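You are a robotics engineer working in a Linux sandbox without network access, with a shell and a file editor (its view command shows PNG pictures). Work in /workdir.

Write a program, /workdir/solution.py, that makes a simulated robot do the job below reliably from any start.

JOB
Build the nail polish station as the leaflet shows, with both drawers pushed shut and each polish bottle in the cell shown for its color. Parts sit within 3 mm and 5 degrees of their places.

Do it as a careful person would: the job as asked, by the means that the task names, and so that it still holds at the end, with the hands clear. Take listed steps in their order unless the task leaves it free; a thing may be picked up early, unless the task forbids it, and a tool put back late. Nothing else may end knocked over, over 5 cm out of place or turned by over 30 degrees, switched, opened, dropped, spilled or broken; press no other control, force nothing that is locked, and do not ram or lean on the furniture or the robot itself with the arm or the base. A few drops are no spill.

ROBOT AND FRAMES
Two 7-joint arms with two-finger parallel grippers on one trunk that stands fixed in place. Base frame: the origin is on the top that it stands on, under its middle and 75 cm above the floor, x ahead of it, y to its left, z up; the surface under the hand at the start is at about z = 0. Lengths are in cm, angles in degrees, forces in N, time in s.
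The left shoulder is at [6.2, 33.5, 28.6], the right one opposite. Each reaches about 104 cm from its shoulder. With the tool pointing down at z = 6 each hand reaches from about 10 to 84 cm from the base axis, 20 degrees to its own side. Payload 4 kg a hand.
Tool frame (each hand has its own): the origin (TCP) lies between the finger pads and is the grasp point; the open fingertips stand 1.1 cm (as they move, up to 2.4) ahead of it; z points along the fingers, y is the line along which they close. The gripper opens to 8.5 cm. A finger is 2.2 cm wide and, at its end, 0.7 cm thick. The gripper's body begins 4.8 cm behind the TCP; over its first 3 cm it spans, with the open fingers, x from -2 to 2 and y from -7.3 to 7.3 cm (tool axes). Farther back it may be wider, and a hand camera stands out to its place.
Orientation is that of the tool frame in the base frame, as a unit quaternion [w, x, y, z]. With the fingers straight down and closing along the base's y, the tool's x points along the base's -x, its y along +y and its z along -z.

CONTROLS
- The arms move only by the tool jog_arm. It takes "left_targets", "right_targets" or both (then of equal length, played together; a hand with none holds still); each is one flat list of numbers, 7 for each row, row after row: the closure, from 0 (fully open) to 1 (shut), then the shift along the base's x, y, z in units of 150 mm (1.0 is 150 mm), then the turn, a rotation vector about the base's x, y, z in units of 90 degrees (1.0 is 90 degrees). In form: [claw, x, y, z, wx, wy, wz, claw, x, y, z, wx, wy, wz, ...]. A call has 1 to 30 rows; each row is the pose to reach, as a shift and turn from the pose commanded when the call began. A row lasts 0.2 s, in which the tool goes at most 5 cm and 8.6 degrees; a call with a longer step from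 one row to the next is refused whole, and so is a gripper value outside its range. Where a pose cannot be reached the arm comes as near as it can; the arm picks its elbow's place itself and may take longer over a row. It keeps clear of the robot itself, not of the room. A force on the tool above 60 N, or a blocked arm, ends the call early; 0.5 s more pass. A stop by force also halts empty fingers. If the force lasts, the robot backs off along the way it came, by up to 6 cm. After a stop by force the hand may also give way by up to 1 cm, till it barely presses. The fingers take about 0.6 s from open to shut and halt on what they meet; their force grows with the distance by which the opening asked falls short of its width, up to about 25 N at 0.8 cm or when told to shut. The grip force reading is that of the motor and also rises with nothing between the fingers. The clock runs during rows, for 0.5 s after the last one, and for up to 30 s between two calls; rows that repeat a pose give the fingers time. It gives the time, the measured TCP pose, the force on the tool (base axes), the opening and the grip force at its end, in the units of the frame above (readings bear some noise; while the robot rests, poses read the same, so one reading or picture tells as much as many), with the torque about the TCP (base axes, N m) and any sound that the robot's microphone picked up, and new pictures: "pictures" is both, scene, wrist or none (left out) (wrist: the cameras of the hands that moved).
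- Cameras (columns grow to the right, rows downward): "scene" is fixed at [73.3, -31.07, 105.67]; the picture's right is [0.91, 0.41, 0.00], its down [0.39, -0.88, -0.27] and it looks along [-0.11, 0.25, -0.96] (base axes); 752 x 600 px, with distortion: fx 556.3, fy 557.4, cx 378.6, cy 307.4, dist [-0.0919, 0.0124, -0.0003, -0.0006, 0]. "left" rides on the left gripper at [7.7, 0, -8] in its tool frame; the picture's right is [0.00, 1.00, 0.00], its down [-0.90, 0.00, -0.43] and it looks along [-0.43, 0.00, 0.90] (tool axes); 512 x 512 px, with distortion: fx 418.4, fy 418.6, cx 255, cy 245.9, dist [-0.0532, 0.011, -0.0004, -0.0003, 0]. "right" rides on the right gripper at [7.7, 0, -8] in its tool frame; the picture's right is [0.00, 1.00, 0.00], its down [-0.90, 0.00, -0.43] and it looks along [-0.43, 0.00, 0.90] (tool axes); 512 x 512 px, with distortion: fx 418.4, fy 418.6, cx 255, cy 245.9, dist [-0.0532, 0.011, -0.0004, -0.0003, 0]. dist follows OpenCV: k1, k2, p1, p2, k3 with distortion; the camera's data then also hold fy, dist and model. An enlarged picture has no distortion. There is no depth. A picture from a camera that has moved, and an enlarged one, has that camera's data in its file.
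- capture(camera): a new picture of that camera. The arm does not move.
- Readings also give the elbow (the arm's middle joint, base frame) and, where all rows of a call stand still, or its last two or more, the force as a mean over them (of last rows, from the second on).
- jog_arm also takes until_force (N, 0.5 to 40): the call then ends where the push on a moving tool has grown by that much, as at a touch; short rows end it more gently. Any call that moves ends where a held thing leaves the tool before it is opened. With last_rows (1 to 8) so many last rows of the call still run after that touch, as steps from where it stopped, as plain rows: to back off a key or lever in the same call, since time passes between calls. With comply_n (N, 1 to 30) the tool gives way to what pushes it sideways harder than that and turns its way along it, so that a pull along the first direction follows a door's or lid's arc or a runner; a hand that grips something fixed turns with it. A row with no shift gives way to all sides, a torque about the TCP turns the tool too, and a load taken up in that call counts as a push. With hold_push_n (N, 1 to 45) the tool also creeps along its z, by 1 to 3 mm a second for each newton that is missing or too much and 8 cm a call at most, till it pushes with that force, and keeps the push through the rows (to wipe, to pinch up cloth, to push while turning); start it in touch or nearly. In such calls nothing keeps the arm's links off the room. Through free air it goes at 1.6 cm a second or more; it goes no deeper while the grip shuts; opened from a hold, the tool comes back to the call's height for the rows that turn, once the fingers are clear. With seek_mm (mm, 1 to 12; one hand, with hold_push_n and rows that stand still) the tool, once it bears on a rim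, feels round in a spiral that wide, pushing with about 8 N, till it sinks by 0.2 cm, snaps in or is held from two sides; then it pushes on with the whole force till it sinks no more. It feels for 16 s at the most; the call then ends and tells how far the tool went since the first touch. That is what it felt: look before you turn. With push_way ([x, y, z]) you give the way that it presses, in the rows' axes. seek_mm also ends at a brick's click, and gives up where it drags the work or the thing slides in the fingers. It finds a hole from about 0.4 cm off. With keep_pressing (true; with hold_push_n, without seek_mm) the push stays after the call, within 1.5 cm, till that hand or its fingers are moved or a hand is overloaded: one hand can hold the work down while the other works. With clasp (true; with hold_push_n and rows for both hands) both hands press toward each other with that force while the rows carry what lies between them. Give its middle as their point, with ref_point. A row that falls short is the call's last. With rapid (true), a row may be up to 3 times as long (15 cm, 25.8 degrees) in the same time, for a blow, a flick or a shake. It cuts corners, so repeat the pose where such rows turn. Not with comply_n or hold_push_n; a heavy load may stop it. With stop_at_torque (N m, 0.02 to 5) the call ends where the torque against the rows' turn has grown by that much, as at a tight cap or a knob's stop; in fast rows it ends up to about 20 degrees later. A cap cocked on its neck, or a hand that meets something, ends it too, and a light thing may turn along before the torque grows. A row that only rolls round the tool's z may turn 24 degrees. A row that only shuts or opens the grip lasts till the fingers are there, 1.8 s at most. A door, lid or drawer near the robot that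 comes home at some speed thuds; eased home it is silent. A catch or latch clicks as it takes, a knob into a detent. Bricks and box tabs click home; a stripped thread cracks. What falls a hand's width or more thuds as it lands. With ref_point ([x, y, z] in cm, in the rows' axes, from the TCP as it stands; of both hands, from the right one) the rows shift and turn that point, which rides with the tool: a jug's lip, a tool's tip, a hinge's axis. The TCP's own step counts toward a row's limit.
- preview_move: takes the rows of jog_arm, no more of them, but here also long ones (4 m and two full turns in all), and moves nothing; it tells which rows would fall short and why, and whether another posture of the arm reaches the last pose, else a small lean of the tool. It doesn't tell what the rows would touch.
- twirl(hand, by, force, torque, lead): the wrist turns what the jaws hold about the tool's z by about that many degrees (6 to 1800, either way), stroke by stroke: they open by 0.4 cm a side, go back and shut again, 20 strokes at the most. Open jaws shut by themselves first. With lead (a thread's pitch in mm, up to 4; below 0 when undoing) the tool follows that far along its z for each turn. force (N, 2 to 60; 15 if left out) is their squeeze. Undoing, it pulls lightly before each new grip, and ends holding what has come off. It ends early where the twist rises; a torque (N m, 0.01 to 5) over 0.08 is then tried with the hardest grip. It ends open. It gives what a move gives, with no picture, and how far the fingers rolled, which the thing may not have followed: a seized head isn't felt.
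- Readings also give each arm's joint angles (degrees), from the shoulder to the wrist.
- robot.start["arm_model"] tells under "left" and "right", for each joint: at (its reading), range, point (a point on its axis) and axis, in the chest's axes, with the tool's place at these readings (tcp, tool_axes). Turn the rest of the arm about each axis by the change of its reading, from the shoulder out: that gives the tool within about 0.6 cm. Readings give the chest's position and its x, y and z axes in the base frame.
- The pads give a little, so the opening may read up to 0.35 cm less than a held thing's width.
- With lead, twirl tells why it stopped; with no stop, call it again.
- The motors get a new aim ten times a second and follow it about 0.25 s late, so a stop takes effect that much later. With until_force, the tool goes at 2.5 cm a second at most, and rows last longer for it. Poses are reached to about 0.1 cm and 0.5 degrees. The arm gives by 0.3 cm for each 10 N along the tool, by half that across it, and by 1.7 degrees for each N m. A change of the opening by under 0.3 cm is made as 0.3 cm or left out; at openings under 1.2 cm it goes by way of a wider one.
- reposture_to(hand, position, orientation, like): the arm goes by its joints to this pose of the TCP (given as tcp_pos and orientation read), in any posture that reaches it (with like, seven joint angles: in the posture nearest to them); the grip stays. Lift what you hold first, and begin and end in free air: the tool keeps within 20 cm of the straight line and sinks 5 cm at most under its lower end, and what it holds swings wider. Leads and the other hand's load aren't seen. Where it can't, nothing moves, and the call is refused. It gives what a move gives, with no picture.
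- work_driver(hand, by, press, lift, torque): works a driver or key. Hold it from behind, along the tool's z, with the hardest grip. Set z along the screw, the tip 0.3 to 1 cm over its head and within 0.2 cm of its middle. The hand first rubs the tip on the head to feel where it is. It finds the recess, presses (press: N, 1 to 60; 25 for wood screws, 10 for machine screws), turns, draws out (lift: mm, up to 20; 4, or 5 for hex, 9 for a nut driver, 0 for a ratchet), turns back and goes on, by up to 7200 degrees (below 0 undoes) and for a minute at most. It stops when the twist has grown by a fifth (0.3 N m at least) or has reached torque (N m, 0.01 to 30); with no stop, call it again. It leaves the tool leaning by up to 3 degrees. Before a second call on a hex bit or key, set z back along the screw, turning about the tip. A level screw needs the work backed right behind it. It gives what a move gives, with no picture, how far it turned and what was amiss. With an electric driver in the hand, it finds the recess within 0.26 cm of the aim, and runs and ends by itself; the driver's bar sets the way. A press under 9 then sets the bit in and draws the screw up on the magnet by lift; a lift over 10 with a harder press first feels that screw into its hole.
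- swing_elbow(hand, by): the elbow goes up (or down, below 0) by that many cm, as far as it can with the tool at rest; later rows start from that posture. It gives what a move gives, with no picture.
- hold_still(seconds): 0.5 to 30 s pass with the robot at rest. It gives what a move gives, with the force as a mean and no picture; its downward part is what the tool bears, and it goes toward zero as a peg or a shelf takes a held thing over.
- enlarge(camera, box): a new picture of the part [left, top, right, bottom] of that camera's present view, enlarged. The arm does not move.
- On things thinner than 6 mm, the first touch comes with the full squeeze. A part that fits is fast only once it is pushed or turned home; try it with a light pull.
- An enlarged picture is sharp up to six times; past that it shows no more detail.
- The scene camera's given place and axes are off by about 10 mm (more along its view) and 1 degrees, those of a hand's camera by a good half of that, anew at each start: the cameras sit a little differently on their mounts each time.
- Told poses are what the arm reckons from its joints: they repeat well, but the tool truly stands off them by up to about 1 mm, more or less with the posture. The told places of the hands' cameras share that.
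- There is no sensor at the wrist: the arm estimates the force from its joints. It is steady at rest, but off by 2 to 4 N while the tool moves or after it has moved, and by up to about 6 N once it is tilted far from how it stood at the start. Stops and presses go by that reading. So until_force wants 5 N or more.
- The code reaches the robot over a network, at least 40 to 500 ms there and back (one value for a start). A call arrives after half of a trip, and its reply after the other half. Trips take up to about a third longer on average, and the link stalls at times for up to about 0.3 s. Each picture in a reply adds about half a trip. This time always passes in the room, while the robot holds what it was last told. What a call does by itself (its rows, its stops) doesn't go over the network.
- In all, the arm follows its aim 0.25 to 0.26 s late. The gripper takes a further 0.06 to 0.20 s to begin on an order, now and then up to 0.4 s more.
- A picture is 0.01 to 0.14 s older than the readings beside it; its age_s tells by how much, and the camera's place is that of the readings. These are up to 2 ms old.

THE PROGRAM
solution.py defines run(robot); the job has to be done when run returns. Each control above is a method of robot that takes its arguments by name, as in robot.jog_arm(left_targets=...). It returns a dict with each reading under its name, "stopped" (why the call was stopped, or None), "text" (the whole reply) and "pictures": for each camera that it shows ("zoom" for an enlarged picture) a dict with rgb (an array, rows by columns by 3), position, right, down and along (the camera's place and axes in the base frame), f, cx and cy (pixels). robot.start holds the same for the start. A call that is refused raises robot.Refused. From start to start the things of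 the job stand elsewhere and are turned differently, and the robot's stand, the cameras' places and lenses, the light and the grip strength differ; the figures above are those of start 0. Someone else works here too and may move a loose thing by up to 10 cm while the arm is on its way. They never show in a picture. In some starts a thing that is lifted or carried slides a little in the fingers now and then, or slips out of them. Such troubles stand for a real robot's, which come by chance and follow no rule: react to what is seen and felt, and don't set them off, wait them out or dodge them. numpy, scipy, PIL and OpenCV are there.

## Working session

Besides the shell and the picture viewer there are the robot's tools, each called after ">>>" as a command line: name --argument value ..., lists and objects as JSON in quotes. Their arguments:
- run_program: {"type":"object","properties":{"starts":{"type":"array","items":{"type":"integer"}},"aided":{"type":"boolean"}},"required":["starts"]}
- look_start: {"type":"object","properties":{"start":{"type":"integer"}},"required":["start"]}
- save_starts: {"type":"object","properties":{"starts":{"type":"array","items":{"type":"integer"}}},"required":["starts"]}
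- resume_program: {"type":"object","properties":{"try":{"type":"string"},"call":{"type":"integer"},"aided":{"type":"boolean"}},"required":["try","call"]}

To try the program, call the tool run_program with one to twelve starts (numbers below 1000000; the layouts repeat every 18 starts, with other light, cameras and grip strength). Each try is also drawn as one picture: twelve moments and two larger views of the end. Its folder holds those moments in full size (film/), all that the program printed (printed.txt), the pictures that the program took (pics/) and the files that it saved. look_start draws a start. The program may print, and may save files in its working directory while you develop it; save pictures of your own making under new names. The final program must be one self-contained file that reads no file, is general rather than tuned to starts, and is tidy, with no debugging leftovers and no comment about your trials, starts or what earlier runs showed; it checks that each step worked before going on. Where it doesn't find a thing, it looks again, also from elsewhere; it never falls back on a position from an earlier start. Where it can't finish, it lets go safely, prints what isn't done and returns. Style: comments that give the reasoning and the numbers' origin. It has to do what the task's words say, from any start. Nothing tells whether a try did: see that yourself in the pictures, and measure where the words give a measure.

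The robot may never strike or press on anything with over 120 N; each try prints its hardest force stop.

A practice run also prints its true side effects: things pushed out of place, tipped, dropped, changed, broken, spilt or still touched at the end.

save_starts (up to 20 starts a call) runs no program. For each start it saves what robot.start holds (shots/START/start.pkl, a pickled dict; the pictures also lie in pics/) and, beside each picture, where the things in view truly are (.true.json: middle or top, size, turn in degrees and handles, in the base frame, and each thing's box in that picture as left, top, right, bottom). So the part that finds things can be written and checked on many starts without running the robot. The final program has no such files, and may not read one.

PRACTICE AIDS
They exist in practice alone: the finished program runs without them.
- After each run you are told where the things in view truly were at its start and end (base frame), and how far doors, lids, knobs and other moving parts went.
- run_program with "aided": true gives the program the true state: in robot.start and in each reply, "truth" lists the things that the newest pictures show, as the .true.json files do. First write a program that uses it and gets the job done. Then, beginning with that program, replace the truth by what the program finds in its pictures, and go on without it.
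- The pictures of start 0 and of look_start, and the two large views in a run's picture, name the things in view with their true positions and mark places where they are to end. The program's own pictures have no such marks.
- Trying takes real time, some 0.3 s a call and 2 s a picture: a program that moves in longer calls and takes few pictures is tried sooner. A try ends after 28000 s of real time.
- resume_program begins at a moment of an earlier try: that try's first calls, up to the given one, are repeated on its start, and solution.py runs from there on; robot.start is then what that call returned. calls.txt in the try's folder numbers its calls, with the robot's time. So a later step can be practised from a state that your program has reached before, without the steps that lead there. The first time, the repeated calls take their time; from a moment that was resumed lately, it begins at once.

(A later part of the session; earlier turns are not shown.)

```bash
cd /workdir && cat src/c_vision.py src/f_look.py
```

```text
# --------------------------------------------------------------------------
# Pictures, and fitting the shapes' edges to them.
# --------------------------------------------------------------------------

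class Estimate:
    """A pose that a fit may change: its value, and the belief (mean, spread) it starts from."""

    def __init__(self, pose, spread):
        self.believe(pose, spread)

    def believe(self, pose, spread):
        """spread: standard deviations along and about the pose's own axes."""
        self.pose = pose.copy()
        self.prior = pose.copy()
        self.spread = np.array(spread, float)


class Thing(Estimate):
    """Something on the table. Once it sits in a holder, the two move as one."""

    def __init__(self, name, shape, pose, spread=(1, 1, 0.1, 0.3, 0.3, 3)):
        self.name, self.shape = name, shape
        self.holder, self.riders = None, []
        super().__init__(pose, spread)

    @property
    def pose(self):
        return self.holder.pose @ self.seat if self.holder else self.seat

    @pose.setter
    def pose(self, pose):
        if self.holder:
            self.holder.pose = pose @ inverse(self.seat)
        else:
            self.seat = pose

    def sit_in(self, holder, seat=None):
        """Join a holder, or with None leave it; at the seat given, else without moving."""
        if seat is None:
            seat = inverse(holder.pose) @ self.pose if holder else self.pose
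        if self.holder:
            self.holder.riders.remove(self)
        if holder:
            holder.riders.append(self)
        self.holder, self.seat = holder, seat

    @property
    def middle(self):
        return apply(self.pose, (self.shape.boxes[:, 0].min(axis=0) + self.shape.boxes[:, 1].max(axis=0)) / 2)

    @property
    def radius(self):
        return np.linalg.norm(self.shape.size) / 2

    @property
    def corners(self):
        return apply(self.pose, list(itertools.product(*zip(self.shape.boxes[:, 0].min(axis=0),
                                                            self.shape.boxes[:, 1].max(axis=0)))))


class View:
    """One picture with its camera. The true camera is the told one times its mount error."""

    def __init__(self, picture, mount, cast=1.0):
        self.rgb = picture['rgb']
        self.smooth = cv2.GaussianBlur(self.rgb.astype(np.float32), (0, 0), 0.7)
        axes = np.stack([picture['right'], picture['down'], picture['along']], axis=1)
        self.told = make_pose(picture['position'], axes)
        self.mount, self.cast = mount, cast
        self.focal = np.array([picture['f'], picture.get('fy', picture['f'])])
        self.centre = np.array([picture['cx'], picture['cy']])
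        self.dist = picture.get('dist', np.zeros(5))
        self.size = np.array(self.rgb.shape[1::-1])
        self.blockers = []      # (pose, boxes) of what may stand in the way, such as fingers

    @property
    def pose(self):
        return self.told @ self.mount.pose

    def pixels(self, local):
        """Pixels of points given in the camera's frame (OpenCV's lens model)."""
        flat = local[..., :2] / np.maximum(local[..., 2:], 1e-3)
        flat = np.clip(flat, -1.5, 1.5)     # far outside the picture the model folds back
        x, y = flat[..., 0], flat[..., 1]
        k1, k2, p1, p2, _ = self.dist
        r2 = x * x + y * y
        radial = 1 + k1 * r2 + k2 * r2 * r2
        bent = np.stack([x * radial + 2 * p1 * x * y + p2 * (r2 + 2 * x * x),
                         y * radial + p1 * (r2 + 2 * y * y) + 2 * p2 * x * y], axis=-1)
        return bent * self.focal + self.centre

    def project(self, points):
        return self.pixels(apply(inverse(self.pose), points))

    def on_plane(self, pixel, height):
        """The point at that height which shows at the pixel."""
        ray = np.r_[(pixel - self.centre) / self.focal, 1.0]
        for _ in range(5):      # undoes the lens's distortion
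            ray[:2] += (pixel - self.pixels(ray)) / self.focal
        ray = self.pose[:3, :3] @ ray
        return self.pose[:3, 3] + ray * (height - self.pose[2, 3]) / min(ray[2], -0.05)

    def inside(self, pixels, margin=0.0):
        return np.all((pixels >= margin) & (pixels <= self.size - 1 - margin), axis=-1)

    def colours(self, pixels):
        """The picture's colours at an array of pixels, interpolated."""
        flat = pixels.reshape(-1, 2).astype(np.float32)
        if not len(flat):
            return np.zeros(pixels.shape[:-1] + (3,), np.float32)
        rows = np.resize(flat, (len(flat) // 1024 + 1, 1024, 2))    # remap limits a map's sides
        found = cv2.remap(self.smooth, rows, None, cv2.INTER_LINEAR, borderMode=cv2.BORDER_REPLICATE)
        return found.reshape(-1, 3)[:len(flat)].reshape(pixels.shape[:-1] + (3,))


def hidden(points, eye, pose, boxes, grow=0.0):
    """Which points have one of the boxes, placed by pose, between them and the eye."""
    if not len(boxes) or not len(points):
        return np.zeros(len(points), bool)
    back = inverse(pose)
    start = apply(back, points)[:, None]
    end = apply(back, eye)
    if (np.any(np.maximum(start.max(axis=(0, 1)), end) < boxes[:, 0].min(axis=0) - grow)
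            or np.any(np.minimum(start.min(axis=(0, 1)), end) > boxes[:, 1].max(axis=0) + grow)):
        return np.zeros(len(points), bool)      # all lines of sight pass on one side
    way = end - start
    way[np.abs(way) < 1e-9] = 1e-9
    a, b = (boxes[:, 0] - grow - start) / way, (boxes[:, 1] + grow - start) / way
    enter, leave = np.minimum(a, b).max(axis=2), np.maximum(a, b).min(axis=2)
    return np.any((leave > np.maximum(enter, 0)) & (enter < 1), axis=1)


def seen_edges(view, thing, others):
    """The visible edge points of the thing and its riders: own frame, pixels, normals there, polarity."""
    to_camera = inverse(view.pose) @ thing.pose
    own, normals, polarity = thing.shape.outline(view, to_camera)
    pixels = view.pixels(apply(to_camera, own))
    keep = view.inside(pixels, 4)
    points, eye = apply(thing.pose, own), view.pose[:3, 3]
    screens = [(other.pose, other.shape.boxes) for other in others if other is not thing] + view.blockers
    for pose, boxes in screens:
        # Grown by 1 mm: an edge right beside something else's is easily confused with it.
        keep[keep] = ~hidden(points[keep], eye, pose, boxes, 0.1)
    found = [(own[keep], pixels[keep], normals[keep], polarity[keep])]
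    for rider in thing.riders:
        own, *rest = seen_edges(view, rider, others)
        found.append((apply(rider.seat, own), *rest))
    return [np.concatenate(column) for column in zip(*found)]


def find_edges(view, pixels, normals, polarity, reach):
    """Offset along each normal to the best edge within reach pixels, and that edge's contrast."""
    steps = np.arange(-np.ceil(reach) - 2, np.ceil(reach) + 2.1, 0.5)
    across = np.stack([-normals[:, 1], normals[:, 0]], axis=1)
    line = pixels[:, None] + normals[:, None] * steps[:, None]
    profile = sum(view.colours(line + k * across[:, None]) for k in (-1.5, 0, 1.5)) / 3
    slope = profile[:, 2:] - profile[:, :-2]
    contrast = np.linalg.norm(slope, axis=2) / np.sqrt(3)
    # Where the model knows which side is darker, edges of the other sense are all but ruled out.
    contrast *= 1 - 0.85 * np.maximum(np.sign(slope.mean(axis=2)) * polarity[:, None], 0)
    left, mid, right = contrast[:, :-2], contrast[:, 1:-1], contrast[:, 2:]
    steps = steps[2:-2]
    # The root keeps a strong edge farther off from outbidding a clear one nearby.
    merit = np.sqrt(mid) * np.exp(-0.5 * (steps / (0.6 * reach)) ** 2) * ((mid >= left) & (mid > right))
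    best = merit.argmax(axis=1)
    rows = np.arange(len(best))
    a, b, c = left[rows, best], mid[rows, best], right[rows, best]
    fine = np.clip(0.5 * (a - c) / np.minimum(a - 2 * b + c, -1e-6), -1, 1)
    return steps[best] + 0.5 * fine, np.where(merit[rows, best] > 0, b, 0.0)


MIN_CONTRAST = 2.5      # grey levels per pixel; the cameras' grain stays under it once smoothed


def fit(pairs, free, others=(), reaches=(0.4, 0.25, 0.15, 0.08, 0.06)):
    """Move the free estimates (things, mounts) till the edges of the (view, thing) pairs match.

    Each round looks for edges within the next of the reaches (cm at the thing), then solves a
    robust least-squares problem that includes the estimates' priors.
    """
    column = {id(item): 6 * i for i, item in enumerate(free)}
    per_degree = np.r_[np.ones(3), np.full(3, np.pi / 180)]
    for reach in reaches:
        matches = []
        for view, thing in pairs:
            own, pixels, normals, polarity = seen_edges(view, thing, others)
            if len(own) < 3:
                continue
            depth = np.median(apply(inverse(view.pose) @ thing.pose, own)[:, 2])
            span = np.clip(reach * view.focal[0] / depth, 2.0, 40.0)
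            offsets, contrast = find_edges(view, pixels, normals, polarity, span)
            trust = np.clip((contrast - MIN_CONTRAST) / (2 * MIN_CONTRAST), 0, 1)
            # Errors along one edge are alike, so points count for less than their number.
            noise = np.hypot(1.0, 0.04 * view.focal[0] / depth)
            matches.append((view, thing, own, normals, pixels + normals * offsets[:, None],
                            trust / noise ** 2, max(0.3 * span, 0.6)))
        for _ in range(4):
            hessian, gradient = np.zeros((6 * len(free),) * 2), np.zeros(6 * len(free))
            for item in free:
                i = column[id(item)]
                hessian[i:i + 6, i:i + 6] = np.diag(item.spread ** -2)
                gradient[i:i + 6] = to_vector(inverse(item.pose) @ item.prior) / item.spread ** 2
            for view, thing, own, normals, targets, weight, scale in matches:
                to_camera = inverse(view.pose) @ thing.pose
                local = apply(to_camera, own)
                miss = np.sum((targets - view.pixels(local)) * normals, axis=1)
                # How the miss changes as a point moves in the camera's frame.
                pull = normals * view.focal / local[:, 2:]
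                pull = np.c_[pull, -np.sum(pull * local[:, :2], axis=1) / local[:, 2]]
                jacobian = np.zeros((len(own), 6 * len(free)))
                if id(thing) in column:
                    turned = pull @ to_camera[:3, :3]
                    i = column[id(thing)]
                    jacobian[:, i:i + 6] = np.c_[turned, np.cross(own, turned)] * per_degree
                if id(view.mount) in column:
                    i = column[id(view.mount)]
                    jacobian[:, i:i + 6] = -np.c_[pull, np.cross(local, pull)] * per_degree
                weighted = jacobian.T * (weight / (1 + (miss / scale) ** 2) ** 2)
                hessian += weighted @ jacobian
                gradient += weighted @ miss
            change = np.linalg.solve(hessian, gradient)
            for item in free:
                i = column[id(item)]
                item.pose = item.pose @ from_vector(change[i:i + 6])
    covariance = np.linalg.inv(hessian)
    for item in free:
        i = column[id(item)]
        item.doubt = np.sqrt(np.diag(covariance)[i:i + 6])


def moves(**ranges):
    """All combinations of small moves, given as x=(limit, step) and so on; rx, ry, rz are turns."""
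    lines = [np.arange(-round(ranges[key][0] / ranges[key][1]), round(ranges[key][0] / ranges[key][1]) + 1)
             * ranges[key][1] if key in ranges else [0.0] for key in ('x', 'y', 'z', 'rx', 'ry', 'rz')]
    grid = np.array(list(itertools.product(*lines)))
    poses = np.tile(np.eye(4), (len(grid), 1, 1))
    poses[:, :3, 3] = grid[:, :3]
    poses[:, :3, :3] = Rotation.from_rotvec(grid[:, 3:], degrees=True).as_matrix()
    return poses


def search(views, thing, tries, blur, others=()):
    """Put the thing at the best of its pose times each of the tries; blur is their spacing in cm.

    A fit only finds edges near where it starts, and thin parts have a wrong edge close by.
    """
    total = np.zeros(len(tries))
    for view in views:
        own, _, normals, polarity = seen_edges(view, thing, others)
        if len(own) < 3:
            continue
        some = slice(None, None, len(own) // 120 + 1)
        to_camera = inverse(view.pose) @ thing.pose @ tries
        local = own[some] @ to_camera[:, :3, :3].transpose(0, 2, 1) + to_camera[:, None, :3, 3]
        pixels = view.pixels(local)
        span = normals[some] * max(1.0, 0.7 * blur * view.focal[0] / np.median(local[..., 2]))
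        step = view.colours(pixels + span) - view.colours(pixels - span)
        contrast = np.linalg.norm(step, axis=2) / np.sqrt(3)
        contrast = contrast / (contrast + 12) * (1 - 1.3 * np.maximum(np.sign(step.mean(axis=2)) * polarity[some], 0))
        total += np.sum(contrast * view.inside(pixels), axis=1)
    # Of tries that do equally well, the smallest wins.
    size = np.linalg.norm(tries[:, :3, 3], axis=1) + 5 * np.linalg.norm(tries[:, :3, :3] - np.eye(3), axis=(1, 2))
    thing.pose = thing.pose @ tries[np.argmax(total - 0.03 * np.abs(total).max() * size / (size.max() + 1e-9))]


def support(view, thing, others=(), within=0.06):
    """The share of the thing's visible edge points that lie on an edge, and their number."""
    own, pixels, normals, polarity = seen_edges(view, thing, others)
    if len(own) < 3:
        return 0.0, 0
    depth = np.median(apply(inverse(view.pose) @ thing.pose, own)[:, 2])
    span = max(within * view.focal[0] / depth, 1.0)
    offsets, contrast = find_edges(view, pixels, normals, polarity, 2 * span)
    return float(np.mean((np.abs(offsets) < span) & (contrast > MIN_CONTRAST))), len(own)


# --------------------------------------------------------------------------
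# Aiming the cameras.
# --------------------------------------------------------------------------

def camera_on(point, azimuth, elevation, distance, roll=0):
    """The tool pose whose camera looks down at point, heading along azimuth."""
    camera = (turn('z', azimuth) @ turn('y', elevation - 90) @ turn('z', roll)
              @ turn('y', 25.46) @ DOWN @ CAMERA)
    # The point is to show a little above the picture's middle, clear of the fingers.
    camera[:3, 3] = point - distance * camera[:3, :3] @ unit((0, -0.1, 1))
    return camera @ inverse(CAMERA)


def frame_on(view, points):
    """The square of a view's pixels that holds the points, for an enlarged picture."""
    pixels = np.clip(view.project(points), 0, view.size)
    low, high = pixels.min(axis=0), pixels.max(axis=0)
    side = np.clip(1.15 * (high - low).max() + 16, view.size.min() / 5, view.size.min())
    corner = np.clip((low + high - side) / 2, 0, view.size - side)
    return [*corner, *(corner + side)]


class Looker(Room):
    """A room with cameras: the scene camera (hand None), and one on each hand."""

    def __init__(self, robot):
        super().__init__(robot)
        self.scene_mount = Estimate(np.eye(4), (1, 1, 2, 1, 1, 1))
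        self.scene_cast = np.ones(3)
        mounts = {'scene': self.scene_mount, **{hand.name: hand.mount for hand in self.hands}}
        self.lenses = {name: View(robot.start['pictures'][name], mount) for name, mount in mounts.items()}

    def picture(self, hand=None, box=None):
        """A picture that knows where the robot itself is in the way."""
        if hand:
            view = hand.picture(box)
        else:
            mount = Estimate(self.scene_mount.pose, (0.3, 0.3, 0.3, 0.15, 0.15, 0.3))
            view = self.link.picture('scene', mount, self.scene_cast, box)
        for arm in self.hands:
            view.blockers.append((arm.tool, finger_boxes(round(arm.gap, 1))))
            if arm is not hand:
                links = arm.chain.spheres(arm.joints)[0]
                view.blockers += [(arm.tool, HAND_BOXES),
                                  (np.eye(4), np.stack([links - LINK_RADIUS, links + LINK_RADIUS], axis=1))]
        return view

    def close_up(self, hand, points):
        """A picture of the points, enlarged where that gains anything."""
        lens = self.lenses[hand.name if hand else 'scene']
        if hand:
            lens.told = hand.tool @ CAMERA
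        box = frame_on(lens, points)
        return self.picture(hand, box if box[2] - box[0] < 0.8 * lens.size.min() else None)

    def viewpoints(self, hand, points, elevations, distances, busy=(), merit=None, ignore=()):
        """Tool poses from which the hand's camera sees the points, the best first.

        busy are postures that the other arm will take meanwhile; the last of them blocks the view.
        merit rates a camera's place beyond what it sees of the points.
        """
        centre = (points.min(axis=0) + points.max(axis=0)) / 2
        poses = [camera_on(centre, azimuth, elevation, distance, roll) for azimuth in range(0, 360, 20)
                 for elevation in elevations for distance in distances for roll in (0, 90, 180, 270)]
        ray = apply(inverse(hand.tool @ CAMERA), centre)
        if ray[2] < max(distances) + 5 and np.all(np.abs(ray[:2] / ray[2] + (0, 0.1)) < 0.2):
            poses.append(hand.tool)     # it may do to stay
        joints, spare = hand.chain.solve(poses)
        screens = [(thing.pose, thing.shape.boxes) for thing in self.standing(*ignore)
                   if np.linalg.norm(thing.middle - centre) < thing.radius + max(distances)]
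        screens += [(body.tools[-1], np.r_[finger_boxes(body.gap), HAND_BOXES]) for body in busy[-1:]]
        scores, seen = np.full(len(poses), -np.inf), {}
        for i in np.flatnonzero(spare > SPARE):
            eye = (poses[i] @ CAMERA)[:3, 3]
            place = tuple(np.round(eye / 4))
            if place not in seen:
                seen[place] = 1 - np.any([hidden(points, eye, *screen) for screen in screens], axis=0).mean()
            way = np.abs(joints[i] - hand.joints).max()
            scores[i] = (seen[place] + (merit(eye) if merit else 0) + min(spare[i], 20) / 200
                         - way / 1000 + 0.1 * (way < 3))
        for i in np.argsort(-scores)[:np.isfinite(scores).sum()]:
            body = self.body(hand, joints[i], poses[i])
            if (all(body.from_body(other) > ARMS_APART for other in busy)
                    and body.from_things(self.standing(), 1.5) > 3):
                yield poses[i]

    def go_and_see(self, hand, viewpoints):
        """Take the hand to the first of the viewpoints that it has a way to. False if there is none."""
        for pose in itertools.islice(viewpoints, 6):
            if apart(hand.tool, pose)[0] < 0.5:
                return True
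            if self.route(hand, pose):
                self.travel(hand, pose)
                return True
        return False
```

```bash
cd /workdir && cat src/g_find.py src/h_survey.py
```

```text
# --------------------------------------------------------------------------
# Finding things anywhere in a picture.
# --------------------------------------------------------------------------

def sweep(view, shape, heights, cell, lift=0.0, count=6):
    """The upright poses, lift above the table, at which the shape's level edges fit best.

    The picture is laid flat at each of the edges' heights and turned step by step. The edges
    then run along rows and columns, and a correlation scores all places at once.
    """
    half = int(65 / cell)
    grid = np.stack(np.meshgrid(*[np.arange(-half, half + 1) * cell] * 2), axis=-1)
    size = int(np.abs(shape.points[:, :2]).max() / cell) + 1
    best = []
    for yaw in np.arange(0, 90, 3):
        frame = shift(47, 0, lift) @ turn('z', yaw)
        scores = np.zeros((4,) + grid.shape[:2], np.float32)
        for height in heights:
            pixels = view.project(apply(frame, np.dstack([grid, np.full(grid.shape[:2], height)])))
            flat = np.log(view.colours(pixels) + 8)
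            steps = [np.roll(flat, -1, axis) - np.roll(flat, 1, axis) for axis in (1, 0)]
            seen = view.inside(pixels, 3)
            rise = [np.tanh(step.mean(axis=2) / 0.2) * seen for step in steps]
            change = [np.tanh(np.linalg.norm(step, axis=2) / 0.4) * seen for step in steps]
            level = (np.abs(shape.along[:, 2]) < 0.9) & (np.abs(shape.points[:, 2] - height) < cell)
            for quarter in range(4):
                spin = turn('z', 90 * quarter)
                spots = np.round(apply(spin, shape.points[level])[:, 1::-1] / cell).astype(int) + size
                outward, polarity = apply(spin, shape.outward[level]).round(), np.sign(shape.polarity[level])
                # An edge of known sense scores by its sign; any other by running the right way.
                for channel, weights in ((rise[0], -outward[:, 0] * polarity), (rise[1], -outward[:, 1] * polarity),
                                         (change[0] - change[1], np.where(outward[:, 0], 1, -1) * (polarity == 0))):
                    if np.any(weights):
                        kernel = np.zeros((2 * size + 1,) * 2, np.float32)
                        np.add.at(kernel, tuple(spots.T), weights)
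                        scores[quarter] += cv2.filter2D(channel, -1, kernel, borderType=cv2.BORDER_CONSTANT)
        for quarter, score in enumerate(scores):
            for _ in range(3):
                _, peak, _, (column, row) = cv2.minMaxLoc(score)
                best.append((peak, frame @ shift(*grid[row, column]) @ turn('z', 90 * quarter)))
                cv2.circle(score, (column, row), int(4 / cell), 0, -1)
    poses = []
    for _, pose in sorted(best, key=lambda entry: -entry[0]):
        if len(poses) < count and all(np.any(np.array(apart(pose, kept)) > (3, 20)) for kept in poses):
            poses.append(pose)
    return poses


def colour_cast(view):
    """Gains that make white things white. The table, a pale green, is the greenest large area."""
    logs = np.log(view.smooth + 4)
    green = logs[..., 1] - (logs[..., 0] + logs[..., 2]) / 2
    table = np.median(view.smooth[green > np.percentile(green, 85)], axis=0)
    return table[1] / table * (0.98, 1.0, 0.93)


# Range of hue and least saturation, measured on the bottles in dim and in overexposed pictures.
# Bamboo has orange's hue or nearly, but is paler.
COLOURS = {'red': (348, 370, 0.42), 'orange': (13, 30, 0.57), 'yellow': (41, 68, 0.42), 'green': (85, 150, 0.27),
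           'teal': (160, 200, 0.33), 'blue': (205, 238, 0.36), 'purple': (243, 284, 0.24), 'pink': (287, 346, 0.16)}


def coloured(view, colour):
    """A mask of the pixels that have the colour."""
    # The cameras flatten what is nearly too bright, which would turn orange yellow and pink purple.
    bright = view.smooth + 1.2 * np.maximum(view.smooth - 220, 0)
    hue, saturation, value = cv2.split(cv2.cvtColor(np.float32(bright * view.cast), cv2.COLOR_RGB2HSV))
    low, high, least = COLOURS[colour]
    return ((hue - low) % 360 < high - low) & (saturation > least) & (value > 40)


def brass(view, drawer):
    """How much of the knob's place, for a drawer at that pose, has the colour of brass."""
    red, green, blue = (view.colours(view.project(apply(drawer, box_about((0, -5.9, 2.0), 0.4, 5)))) * view.cast + 10).T
    # Greener than bamboo, which may stand right beside it.
    return np.mean((green > 1.35 * blue) & (red > green) & (red < 1.35 * green))


def cover(view, things):
    """A mask of the pixels that lie within the outlines of the things' boxes."""
    mask = np.zeros(view.rgb.shape[:2], np.uint8)
    for thing in things:
        corners = apply(thing.pose, box_points(thing.shape.boxes, 100))
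        if np.all(apply(inverse(view.pose), corners)[:, 2] > 1):
            cv2.fillConvexPoly(mask, cv2.convexHull(view.project(corners).astype(np.int32)), 1)
    return mask > 0


BOTTLE_RADIUS = 1.7


def lying(x, y, floor, heading):
    """The pose of a bottle that lies with its flask at (x, y), the cap toward heading."""
    return shift(x, y, floor + BOTTLE_RADIUS) @ turn('z', heading) @ turn('y', 90) @ shift(0, 0, -2)


def spot_bottle(view, colour, floor_at, allowed):
    """The standing and the lying pose that overlap a patch of the colour best, as (share, pose)."""
    per_cm = view.focal[0] * max(-view.pose[2, 2], 0.5) / (view.pose[2, 3] - 2.5)
    scale = min(1.0, 9 / per_cm)    # 9 pixels to the cm are enough
    per_cm *= scale
    patches = cv2.resize(np.float32(coloured(view, colour) & allowed), None, fx=scale, fy=scale,
                         interpolation=cv2.INTER_AREA)
    # Closing fills the holes that lettering and highlights leave.
    patches = cv2.morphologyEx(patches, cv2.MORPH_CLOSE, np.ones((2 * int(0.4 * per_cm) + 1,) * 2))
    peaks = cv2.blur(patches, (int(2.5 * per_cm),) * 2) - cv2.blur(patches, (int(9 * per_cm),) * 2)
    border, play, best = int(9 * per_cm), int(2.5 * per_cm), [(0.0, None)] * 2
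    patches = cv2.copyMakeBorder(patches, *[border] * 4, cv2.BORDER_CONSTANT)
    for _ in range(4):
        _, peak, _, (column, row) = cv2.minMaxLoc(peaks)
        if peak < 0.15:
            break
        cv2.circle(peaks, (column, row), int(4 * per_cm), 0, -1)
        pixel = (np.array([column, row]) + 0.5) / scale - 0.5
        x, y, _ = view.on_plane(pixel, 2.5)
        floor, window = floor_at(x, y), patches[row:row + 2 * border, column:column + 2 * border]
        for pose in [shift(x, y, floor)] + [lying(x, y, floor, heading) for heading in range(0, 360, 15)]:
            inside = np.zeros((2 * (border - play),) * 2, np.float32)
            for _, pixels in BOTTLE.hulls(view, inverse(view.pose) @ pose):
                cv2.fillConvexPoly(inside, np.int32(16 * ((pixels - pixel) * scale + border - play)), 1, shift=4)
            _, shared, _, spot = cv2.minMaxLoc(cv2.matchTemplate(window, inside, cv2.TM_CCORR))
            overlap = shared / (inside.sum() + window.sum() - shared)
            kind = int(lean_of(pose) > 45)
            if overlap > best[kind][0]:
                moved = view.on_plane(pixel + np.subtract(spot, play) / scale, 2.5) - (x, y, 2.5)
                best[kind] = overlap, shift(*moved) @ pose
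    return best


# --------------------------------------------------------------------------
# What is where on the table.
# --------------------------------------------------------------------------

FLAT = (1, 1, 0.1, 0.3, 0.3, 3)     # spreads of a pose that is roughly known and lies flat
LOOSE = (1, 1, 0.6, 4, 4, 4)        # of one that may also lean on the edge of the mat
STANDING, LYING = (0.5, 0.5, 0.1, 1, 1, 0.1), (0.15, 0.5, 0.5, 10, 2, 0.1)      # of a bottle


class Surveyor(Looker):
    """Finds the things, and finds them again when they have moved."""

    def survey(self):
        """Find everything, and how each camera really sits."""
        for hand in self.hands:     # nothing on the table is known yet: go over all of it
            hand.line(raised(hand.tool, max(40 - hand.tool[2, 3], 0)))
        self.clear_view()
        view = self.picture()
        self.scene_cast = view.cast = colour_cast(view)
        self.find_leaflet(view)
        self.base = self.add('base', BASE)
        self.locate(self.base)
        for hand in self.hands:
            self.calibrate(hand)
            self.park(hand)

        # The base, now well known, places the scene camera; rack and mat give its tilt and scale.
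        view = self.picture()
        self.find_rack(view)
        seen = Thing('base', BASE, self.base.pose)
        search([view], seen, moves(x=(4, 0.25), y=(4, 0.25), rz=(3, 1.5)), 0.25)
        correction = self.base.pose @ inverse(seen.pose)
        self.scene_mount.pose = inverse(view.told) @ correction @ view.pose
        views = [view] + [self.close_up(None, thing.corners) for thing in (self.base, self.rack)]
        for each in views:
            each.mount = self.scene_mount
        for thing in (self.rack, self.mat, self.leaflet):
            thing.believe(correction @ thing.pose, (2, 2, 0.05, 0.1, 0.1, 3))
        fit([(each, thing) for each in views for thing in (self.base, self.rack, self.mat)],
            [self.scene_mount, self.rack, self.mat], self.things, (1, 0.6, 0.4, 0.25, 0.15, 0.1))
        self.fit_leaflet(view)
        self.find_basket(view)
        self.tray = self.add('tray', TRAY)
        self.drawers = [self.add('drawer', DRAWER) for _ in range(2)]
        self.bottles = {colour: self.add(f'{colour} bottle', BOTTLE) for colour in COLOURS}
        for thing in self.loose():
            self.find_in(view, None, thing) or self.locate(thing)

    def add(self, name, shape, pose=NOWHERE):
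        self.things.append(Thing(name, shape, pose))
        return self.things[-1]

    def loose(self):
        return [thing for thing in self.standing() if thing.shape in (TRAY, DRAWER, BOTTLE) and not thing.holder]

    def floor_at(self, x, y):
        """The height of what a thing at that place stands on."""
        heights = [thing.shape.size[2] for thing in self.things if thing.shape in (RACK, MAT, BASE)
                   and box_distance((x, y, 0.5), thing.pose, thing.shape.boxes) < 0]
        return max(heights, default=0.0)

    def clear_view(self):
        for hand in self.hands:
            self.park(hand)

    def calibrate(self, hand):
        """Find how the camera sits on its mount, from views of the base from four sides."""
        base = self.base
        for _ in range(3):
            centre, views, places = apply(base.pose, (0, 0, BASE_TOP)), [], []
            heading = np.degrees(np.arctan2(*(centre - hand.chain.shoulder)[1::-1]))
            # From one elevation alone, a twist of the camera would look like a turn of the base.
            for side, elevation in ((50, 45), (130, 90), (230, 90), (310, 45)):
                poses = (camera_on(centre, heading + side + aside, elevation + steeper, 30)
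                         for steeper in (0, 15) for aside in (0, 25, -25))
                if self.go_and_see(hand, poses):
                    views.append(self.picture(hand))
                    views[-1].mount = hand.mount
                    seen = Thing('base', BASE, base.pose)
                    search(views[-1:], seen, moves(x=(4, 0.25), y=(4, 0.25), rz=(4, 2)), 0.4)
                    places.append(step_between(base.pose, seen.pose))
            if len(views) > 2:
                # The mount's error points another way in each view, so it drops out of the mean.
                base.believe(levelled(stepped(base.pose, np.mean(places, axis=0)), 0), FLAT)
                hand.mount.believe(np.eye(4), hand.mount.spread)
                fit([(view, base) for view in views], [base, hand.mount],
                    reaches=(1.5, 1, 0.6, 0.4, 0.25, 0.15, 0.08, 0.06))
                TRACE('calibrate', base, views, to_vector(hand.mount.pose), to_vector(base.pose), base.doubt, [support(view, base, within=0.12)[0] for view in views])  # DEV
                if min(support(view, base, within=0.12)[0] for view in views) > 0.7:
                    hand.cast = np.median([colour_cast(view) for view in views], axis=0)
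                    return
            self.locate(base)
        raise Trouble(f'the {hand.name} camera gets no clear view of the base')

    def find_leaflet(self, view):
        """Of the outlines that would suit the leaflet, its own is the one around all the print."""
        grey = view.smooth.mean(axis=2)
        ground = cv2.morphologyEx(grey, cv2.MORPH_CLOSE, np.ones((7, 7)))
        ink = np.float32((grey < 0.85 * ground) & (ground > np.percentile(grey, 70)))
        poses, printed = sweep(view, LEAFLET, range(1, 26, 4), 1.0, count=40), []
        for pose in poses:
            outline = cv2.convexHull(view.project(apply(pose, LEAFLET.points)).astype(np.int32))
            printed.append(np.sum(ink * cv2.fillConvexPoly(np.zeros_like(ink), outline, 1)))
        self.leaflet = self.add('leaflet', LEAFLET, poses[np.argmax(np.array(printed) > 0.85 * max(printed))])
        self.fit_leaflet(view)

    def fit_leaflet(self, view):
        self.leaflet.believe(levelled(self.leaflet.pose, 0), (2, 2, 0.2, 2, 0.3, 3))
        fit([(view, self.leaflet)], [self.leaflet], reaches=(1.5, 1, 0.6, 0.4))

    def find_rack(self, view):
        """Rack and mat are dark slabs of about one size. The rack is the one with the flat parts."""
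        self.rack = self.add('rack', RACK)
        self.plates = [self.add(name, shape) for name, shape, _ in RACKED]
        for plate, (_, _, seat) in zip(self.plates, RACKED):
            plate.sit_in(self.rack, seat)
        slabs, tried = sweep(view, MAT, [0.8], 0.7, 0.2, count=4), []
        for pose in slabs:
            self.rack.believe(levelled(pose, 0), FLAT)
            search([view], self.rack, moves(x=(1.5, 0.25), y=(2, 0.25), rz=(3, 1)), 0.25, self.things)
            fit([(view, self.rack)], [self.rack], self.things)
            tried.append((support(view, self.rack, self.things)[0], self.rack.pose))
        share, self.rack.pose = max(tried, key=lambda entry: entry[0])
        TRACE('rack', self.rack, [view], [entry[0] for entry in tried])  # DEV
        mats = [pose for pose in slabs if apart(pose, self.rack.pose)[0] > 20]
        if share < 0.55 or not mats:
            raise Trouble('the rack with the flat parts and the mat are not to be seen')
        self.mat = self.add('mat', MAT, levelled(mats[0], 0))
        fit([(view, self.mat)], [self.mat], reaches=(1, 0.6, 0.4))

    def find_basket(self, view):
        """The basket is white like much else, but the towel in it is the one large orange patch."""
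        _, _, sizes, centres = cv2.connectedComponentsWithStats(np.uint8(coloured(view, 'orange')))
        if len(sizes) > 1 and sizes[1:, cv2.CC_STAT_AREA].max() > 1200:     # about 40 square cm
            x, y, _ = view.on_plane(centres[1 + sizes[1:, cv2.CC_STAT_AREA].argmax()], 5.0)
            self.add('basket', BASKET, shift(x, y) @ turn('z', yaw_of(self.rack.pose)))

    def locate(self, thing):
        """Find a thing wherever it is: by the scene camera, else by the hands' from all over the table."""
        if thing.holder:
            return self.locate(thing.holder)
        self.clear_view()
        if thing.shape is not BOTTLE and thing.pose is not NOWHERE:
            if self.settle([self.close_up(None, box_about(thing.middle, thing.radius + 2))], thing, 1.5):
                return
        last, thing.pose = thing.middle, NOWHERE
        if self.find_in(self.picture(), None, thing):
            return
        spots = [np.array((x, y, 0.0)) for x in (25, 50, 75) for y in (-45, -15, 15, 45)]
        for spot in sorted(spots, key=lambda spot: np.linalg.norm(spot - last)):
            hand = self.hands[int(spot[1] < 0)]
            if self.go_and_see(hand, self.viewpoints(hand, spot[None], (60, 80), (45,))):
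                if self.find_in(self.picture(hand), hand, thing):
                    return
            self.park(hand)
        raise Trouble(f'the {thing.name} is nowhere to be seen')

    def find_in(self, view, hand, thing):
        """Look for the thing all over a view that the camera still has. Returns whether it is there."""
        if thing.shape is BOTTLE:
            found = self.find_bottle(view, thing)
            if found:
                found = self.find_bottle(self.close_up(hand, box_about(thing.middle, 6)), thing)
        else:
            # Once the tray is on the base, it is the tray that shows from above.
            roof = next((rider for rider in thing.riders if rider.shape is TRAY), thing)
            lift = roof.seat[2, 3] if roof.holder else 0.0 if thing.shape in (BASE, RACK) else 0.5
            found, top = False, roof.shape.size[2]
            for pose in sweep(view, roof.shape, [top], 0.3, lift):
                roof.pose = pose
                # One like it, or anything else that is known to be there, rules the place out.
                if all(box_distance(apply(pose, (0, 0, top / 2)), other.pose, other.shape.boxes) > 0
                       and apart(pose, other.pose)[0] > 5 for other in self.standing(thing)
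                       if other.shape not in (MAT, RACK, BOTTLE) and not other.holder):
                    views = [self.close_up(hand, box_about(thing.middle, thing.radius))]
                    if found := self.settle(views, thing, 1.0):
                        break
            if found and thing.shape is DRAWER:
                # A drawer's rim is the same both ways round; its knob tells the front.
                thing.pose = max(thing.pose, thing.pose @ turn('z', 180), key=functools.partial(brass, views[-1]))
        if not found:
            thing.pose = NOWHERE
        return found

    def find_bottle(self, view, bottle, within=None):
        """Find a bottle by its colour, if asked only near where it was. Returns whether it is there."""
        allowed = ~cover(view, [thing for thing in self.things if thing.shape in (LEAFLET, BASKET)])
        if within:
            allowed &= cover(view, [Thing('', Shape([[around(0, 2 * within)] * 3]), shift(*bottle.middle))])
        # Seen from aside, a standing bottle covers much the same patch as a lying one: the edges decide.
        best, others = (0.0, bottle.pose), self.standing(bottle)
        for overlap, pose in spot_bottle(view, bottle.name.split()[0], self.floor_at, allowed):
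            if overlap > 0.35 and np.linalg.norm(pose[:2, 3] - (40, 0)) < 75:
                bottle.believe(pose, STANDING if lean_of(pose) < 45 else LYING)
                fit([(view, bottle)], [bottle], others, (0.5, 0.3, 0.2, 0.12, 0.08))
                score = overlap + support(view, bottle, others)[0]
                TRACE('bottle', bottle, [], lean_of(pose), overlap, score - overlap)  # DEV
                best = max(best, (score, bottle.pose), key=lambda entry: entry[0])
        bottle.pose = best[1]
        return best[0] > 0

    def settle(self, views, thing, within):
        """Fit a thing that rests within some cm of where it is thought. Returns whether it does."""
        others, before = self.standing(), thing.pose
        search(views, thing, moves(x=(within, 0.15), y=(within, 0.15), rz=(4, 2)), 0.2, others)
        if thing.shape in (BASE, RACK):     # their free height takes up the error in the camera's own
            thing.believe(levelled(thing.pose, 0), (1, 1, 3, 0.3, 0.3, 3))
        else:
            thing.believe(thing.pose, LOOSE)
        fit([(view, thing) for view in views], [thing], others, (0.4, 0.4, 0.25, 0.15, 0.08, 0.06))
        share, count = support(views[-1], thing, others, 0.1)
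        TRACE('settle', thing, views, share, count)  # DEV
        if thing.shape in (BASE, RACK):
            thing.pose = levelled(thing.pose, 0)
        if share > 0.6 and count > 30:
            return True
        thing.pose = before
        return False
```

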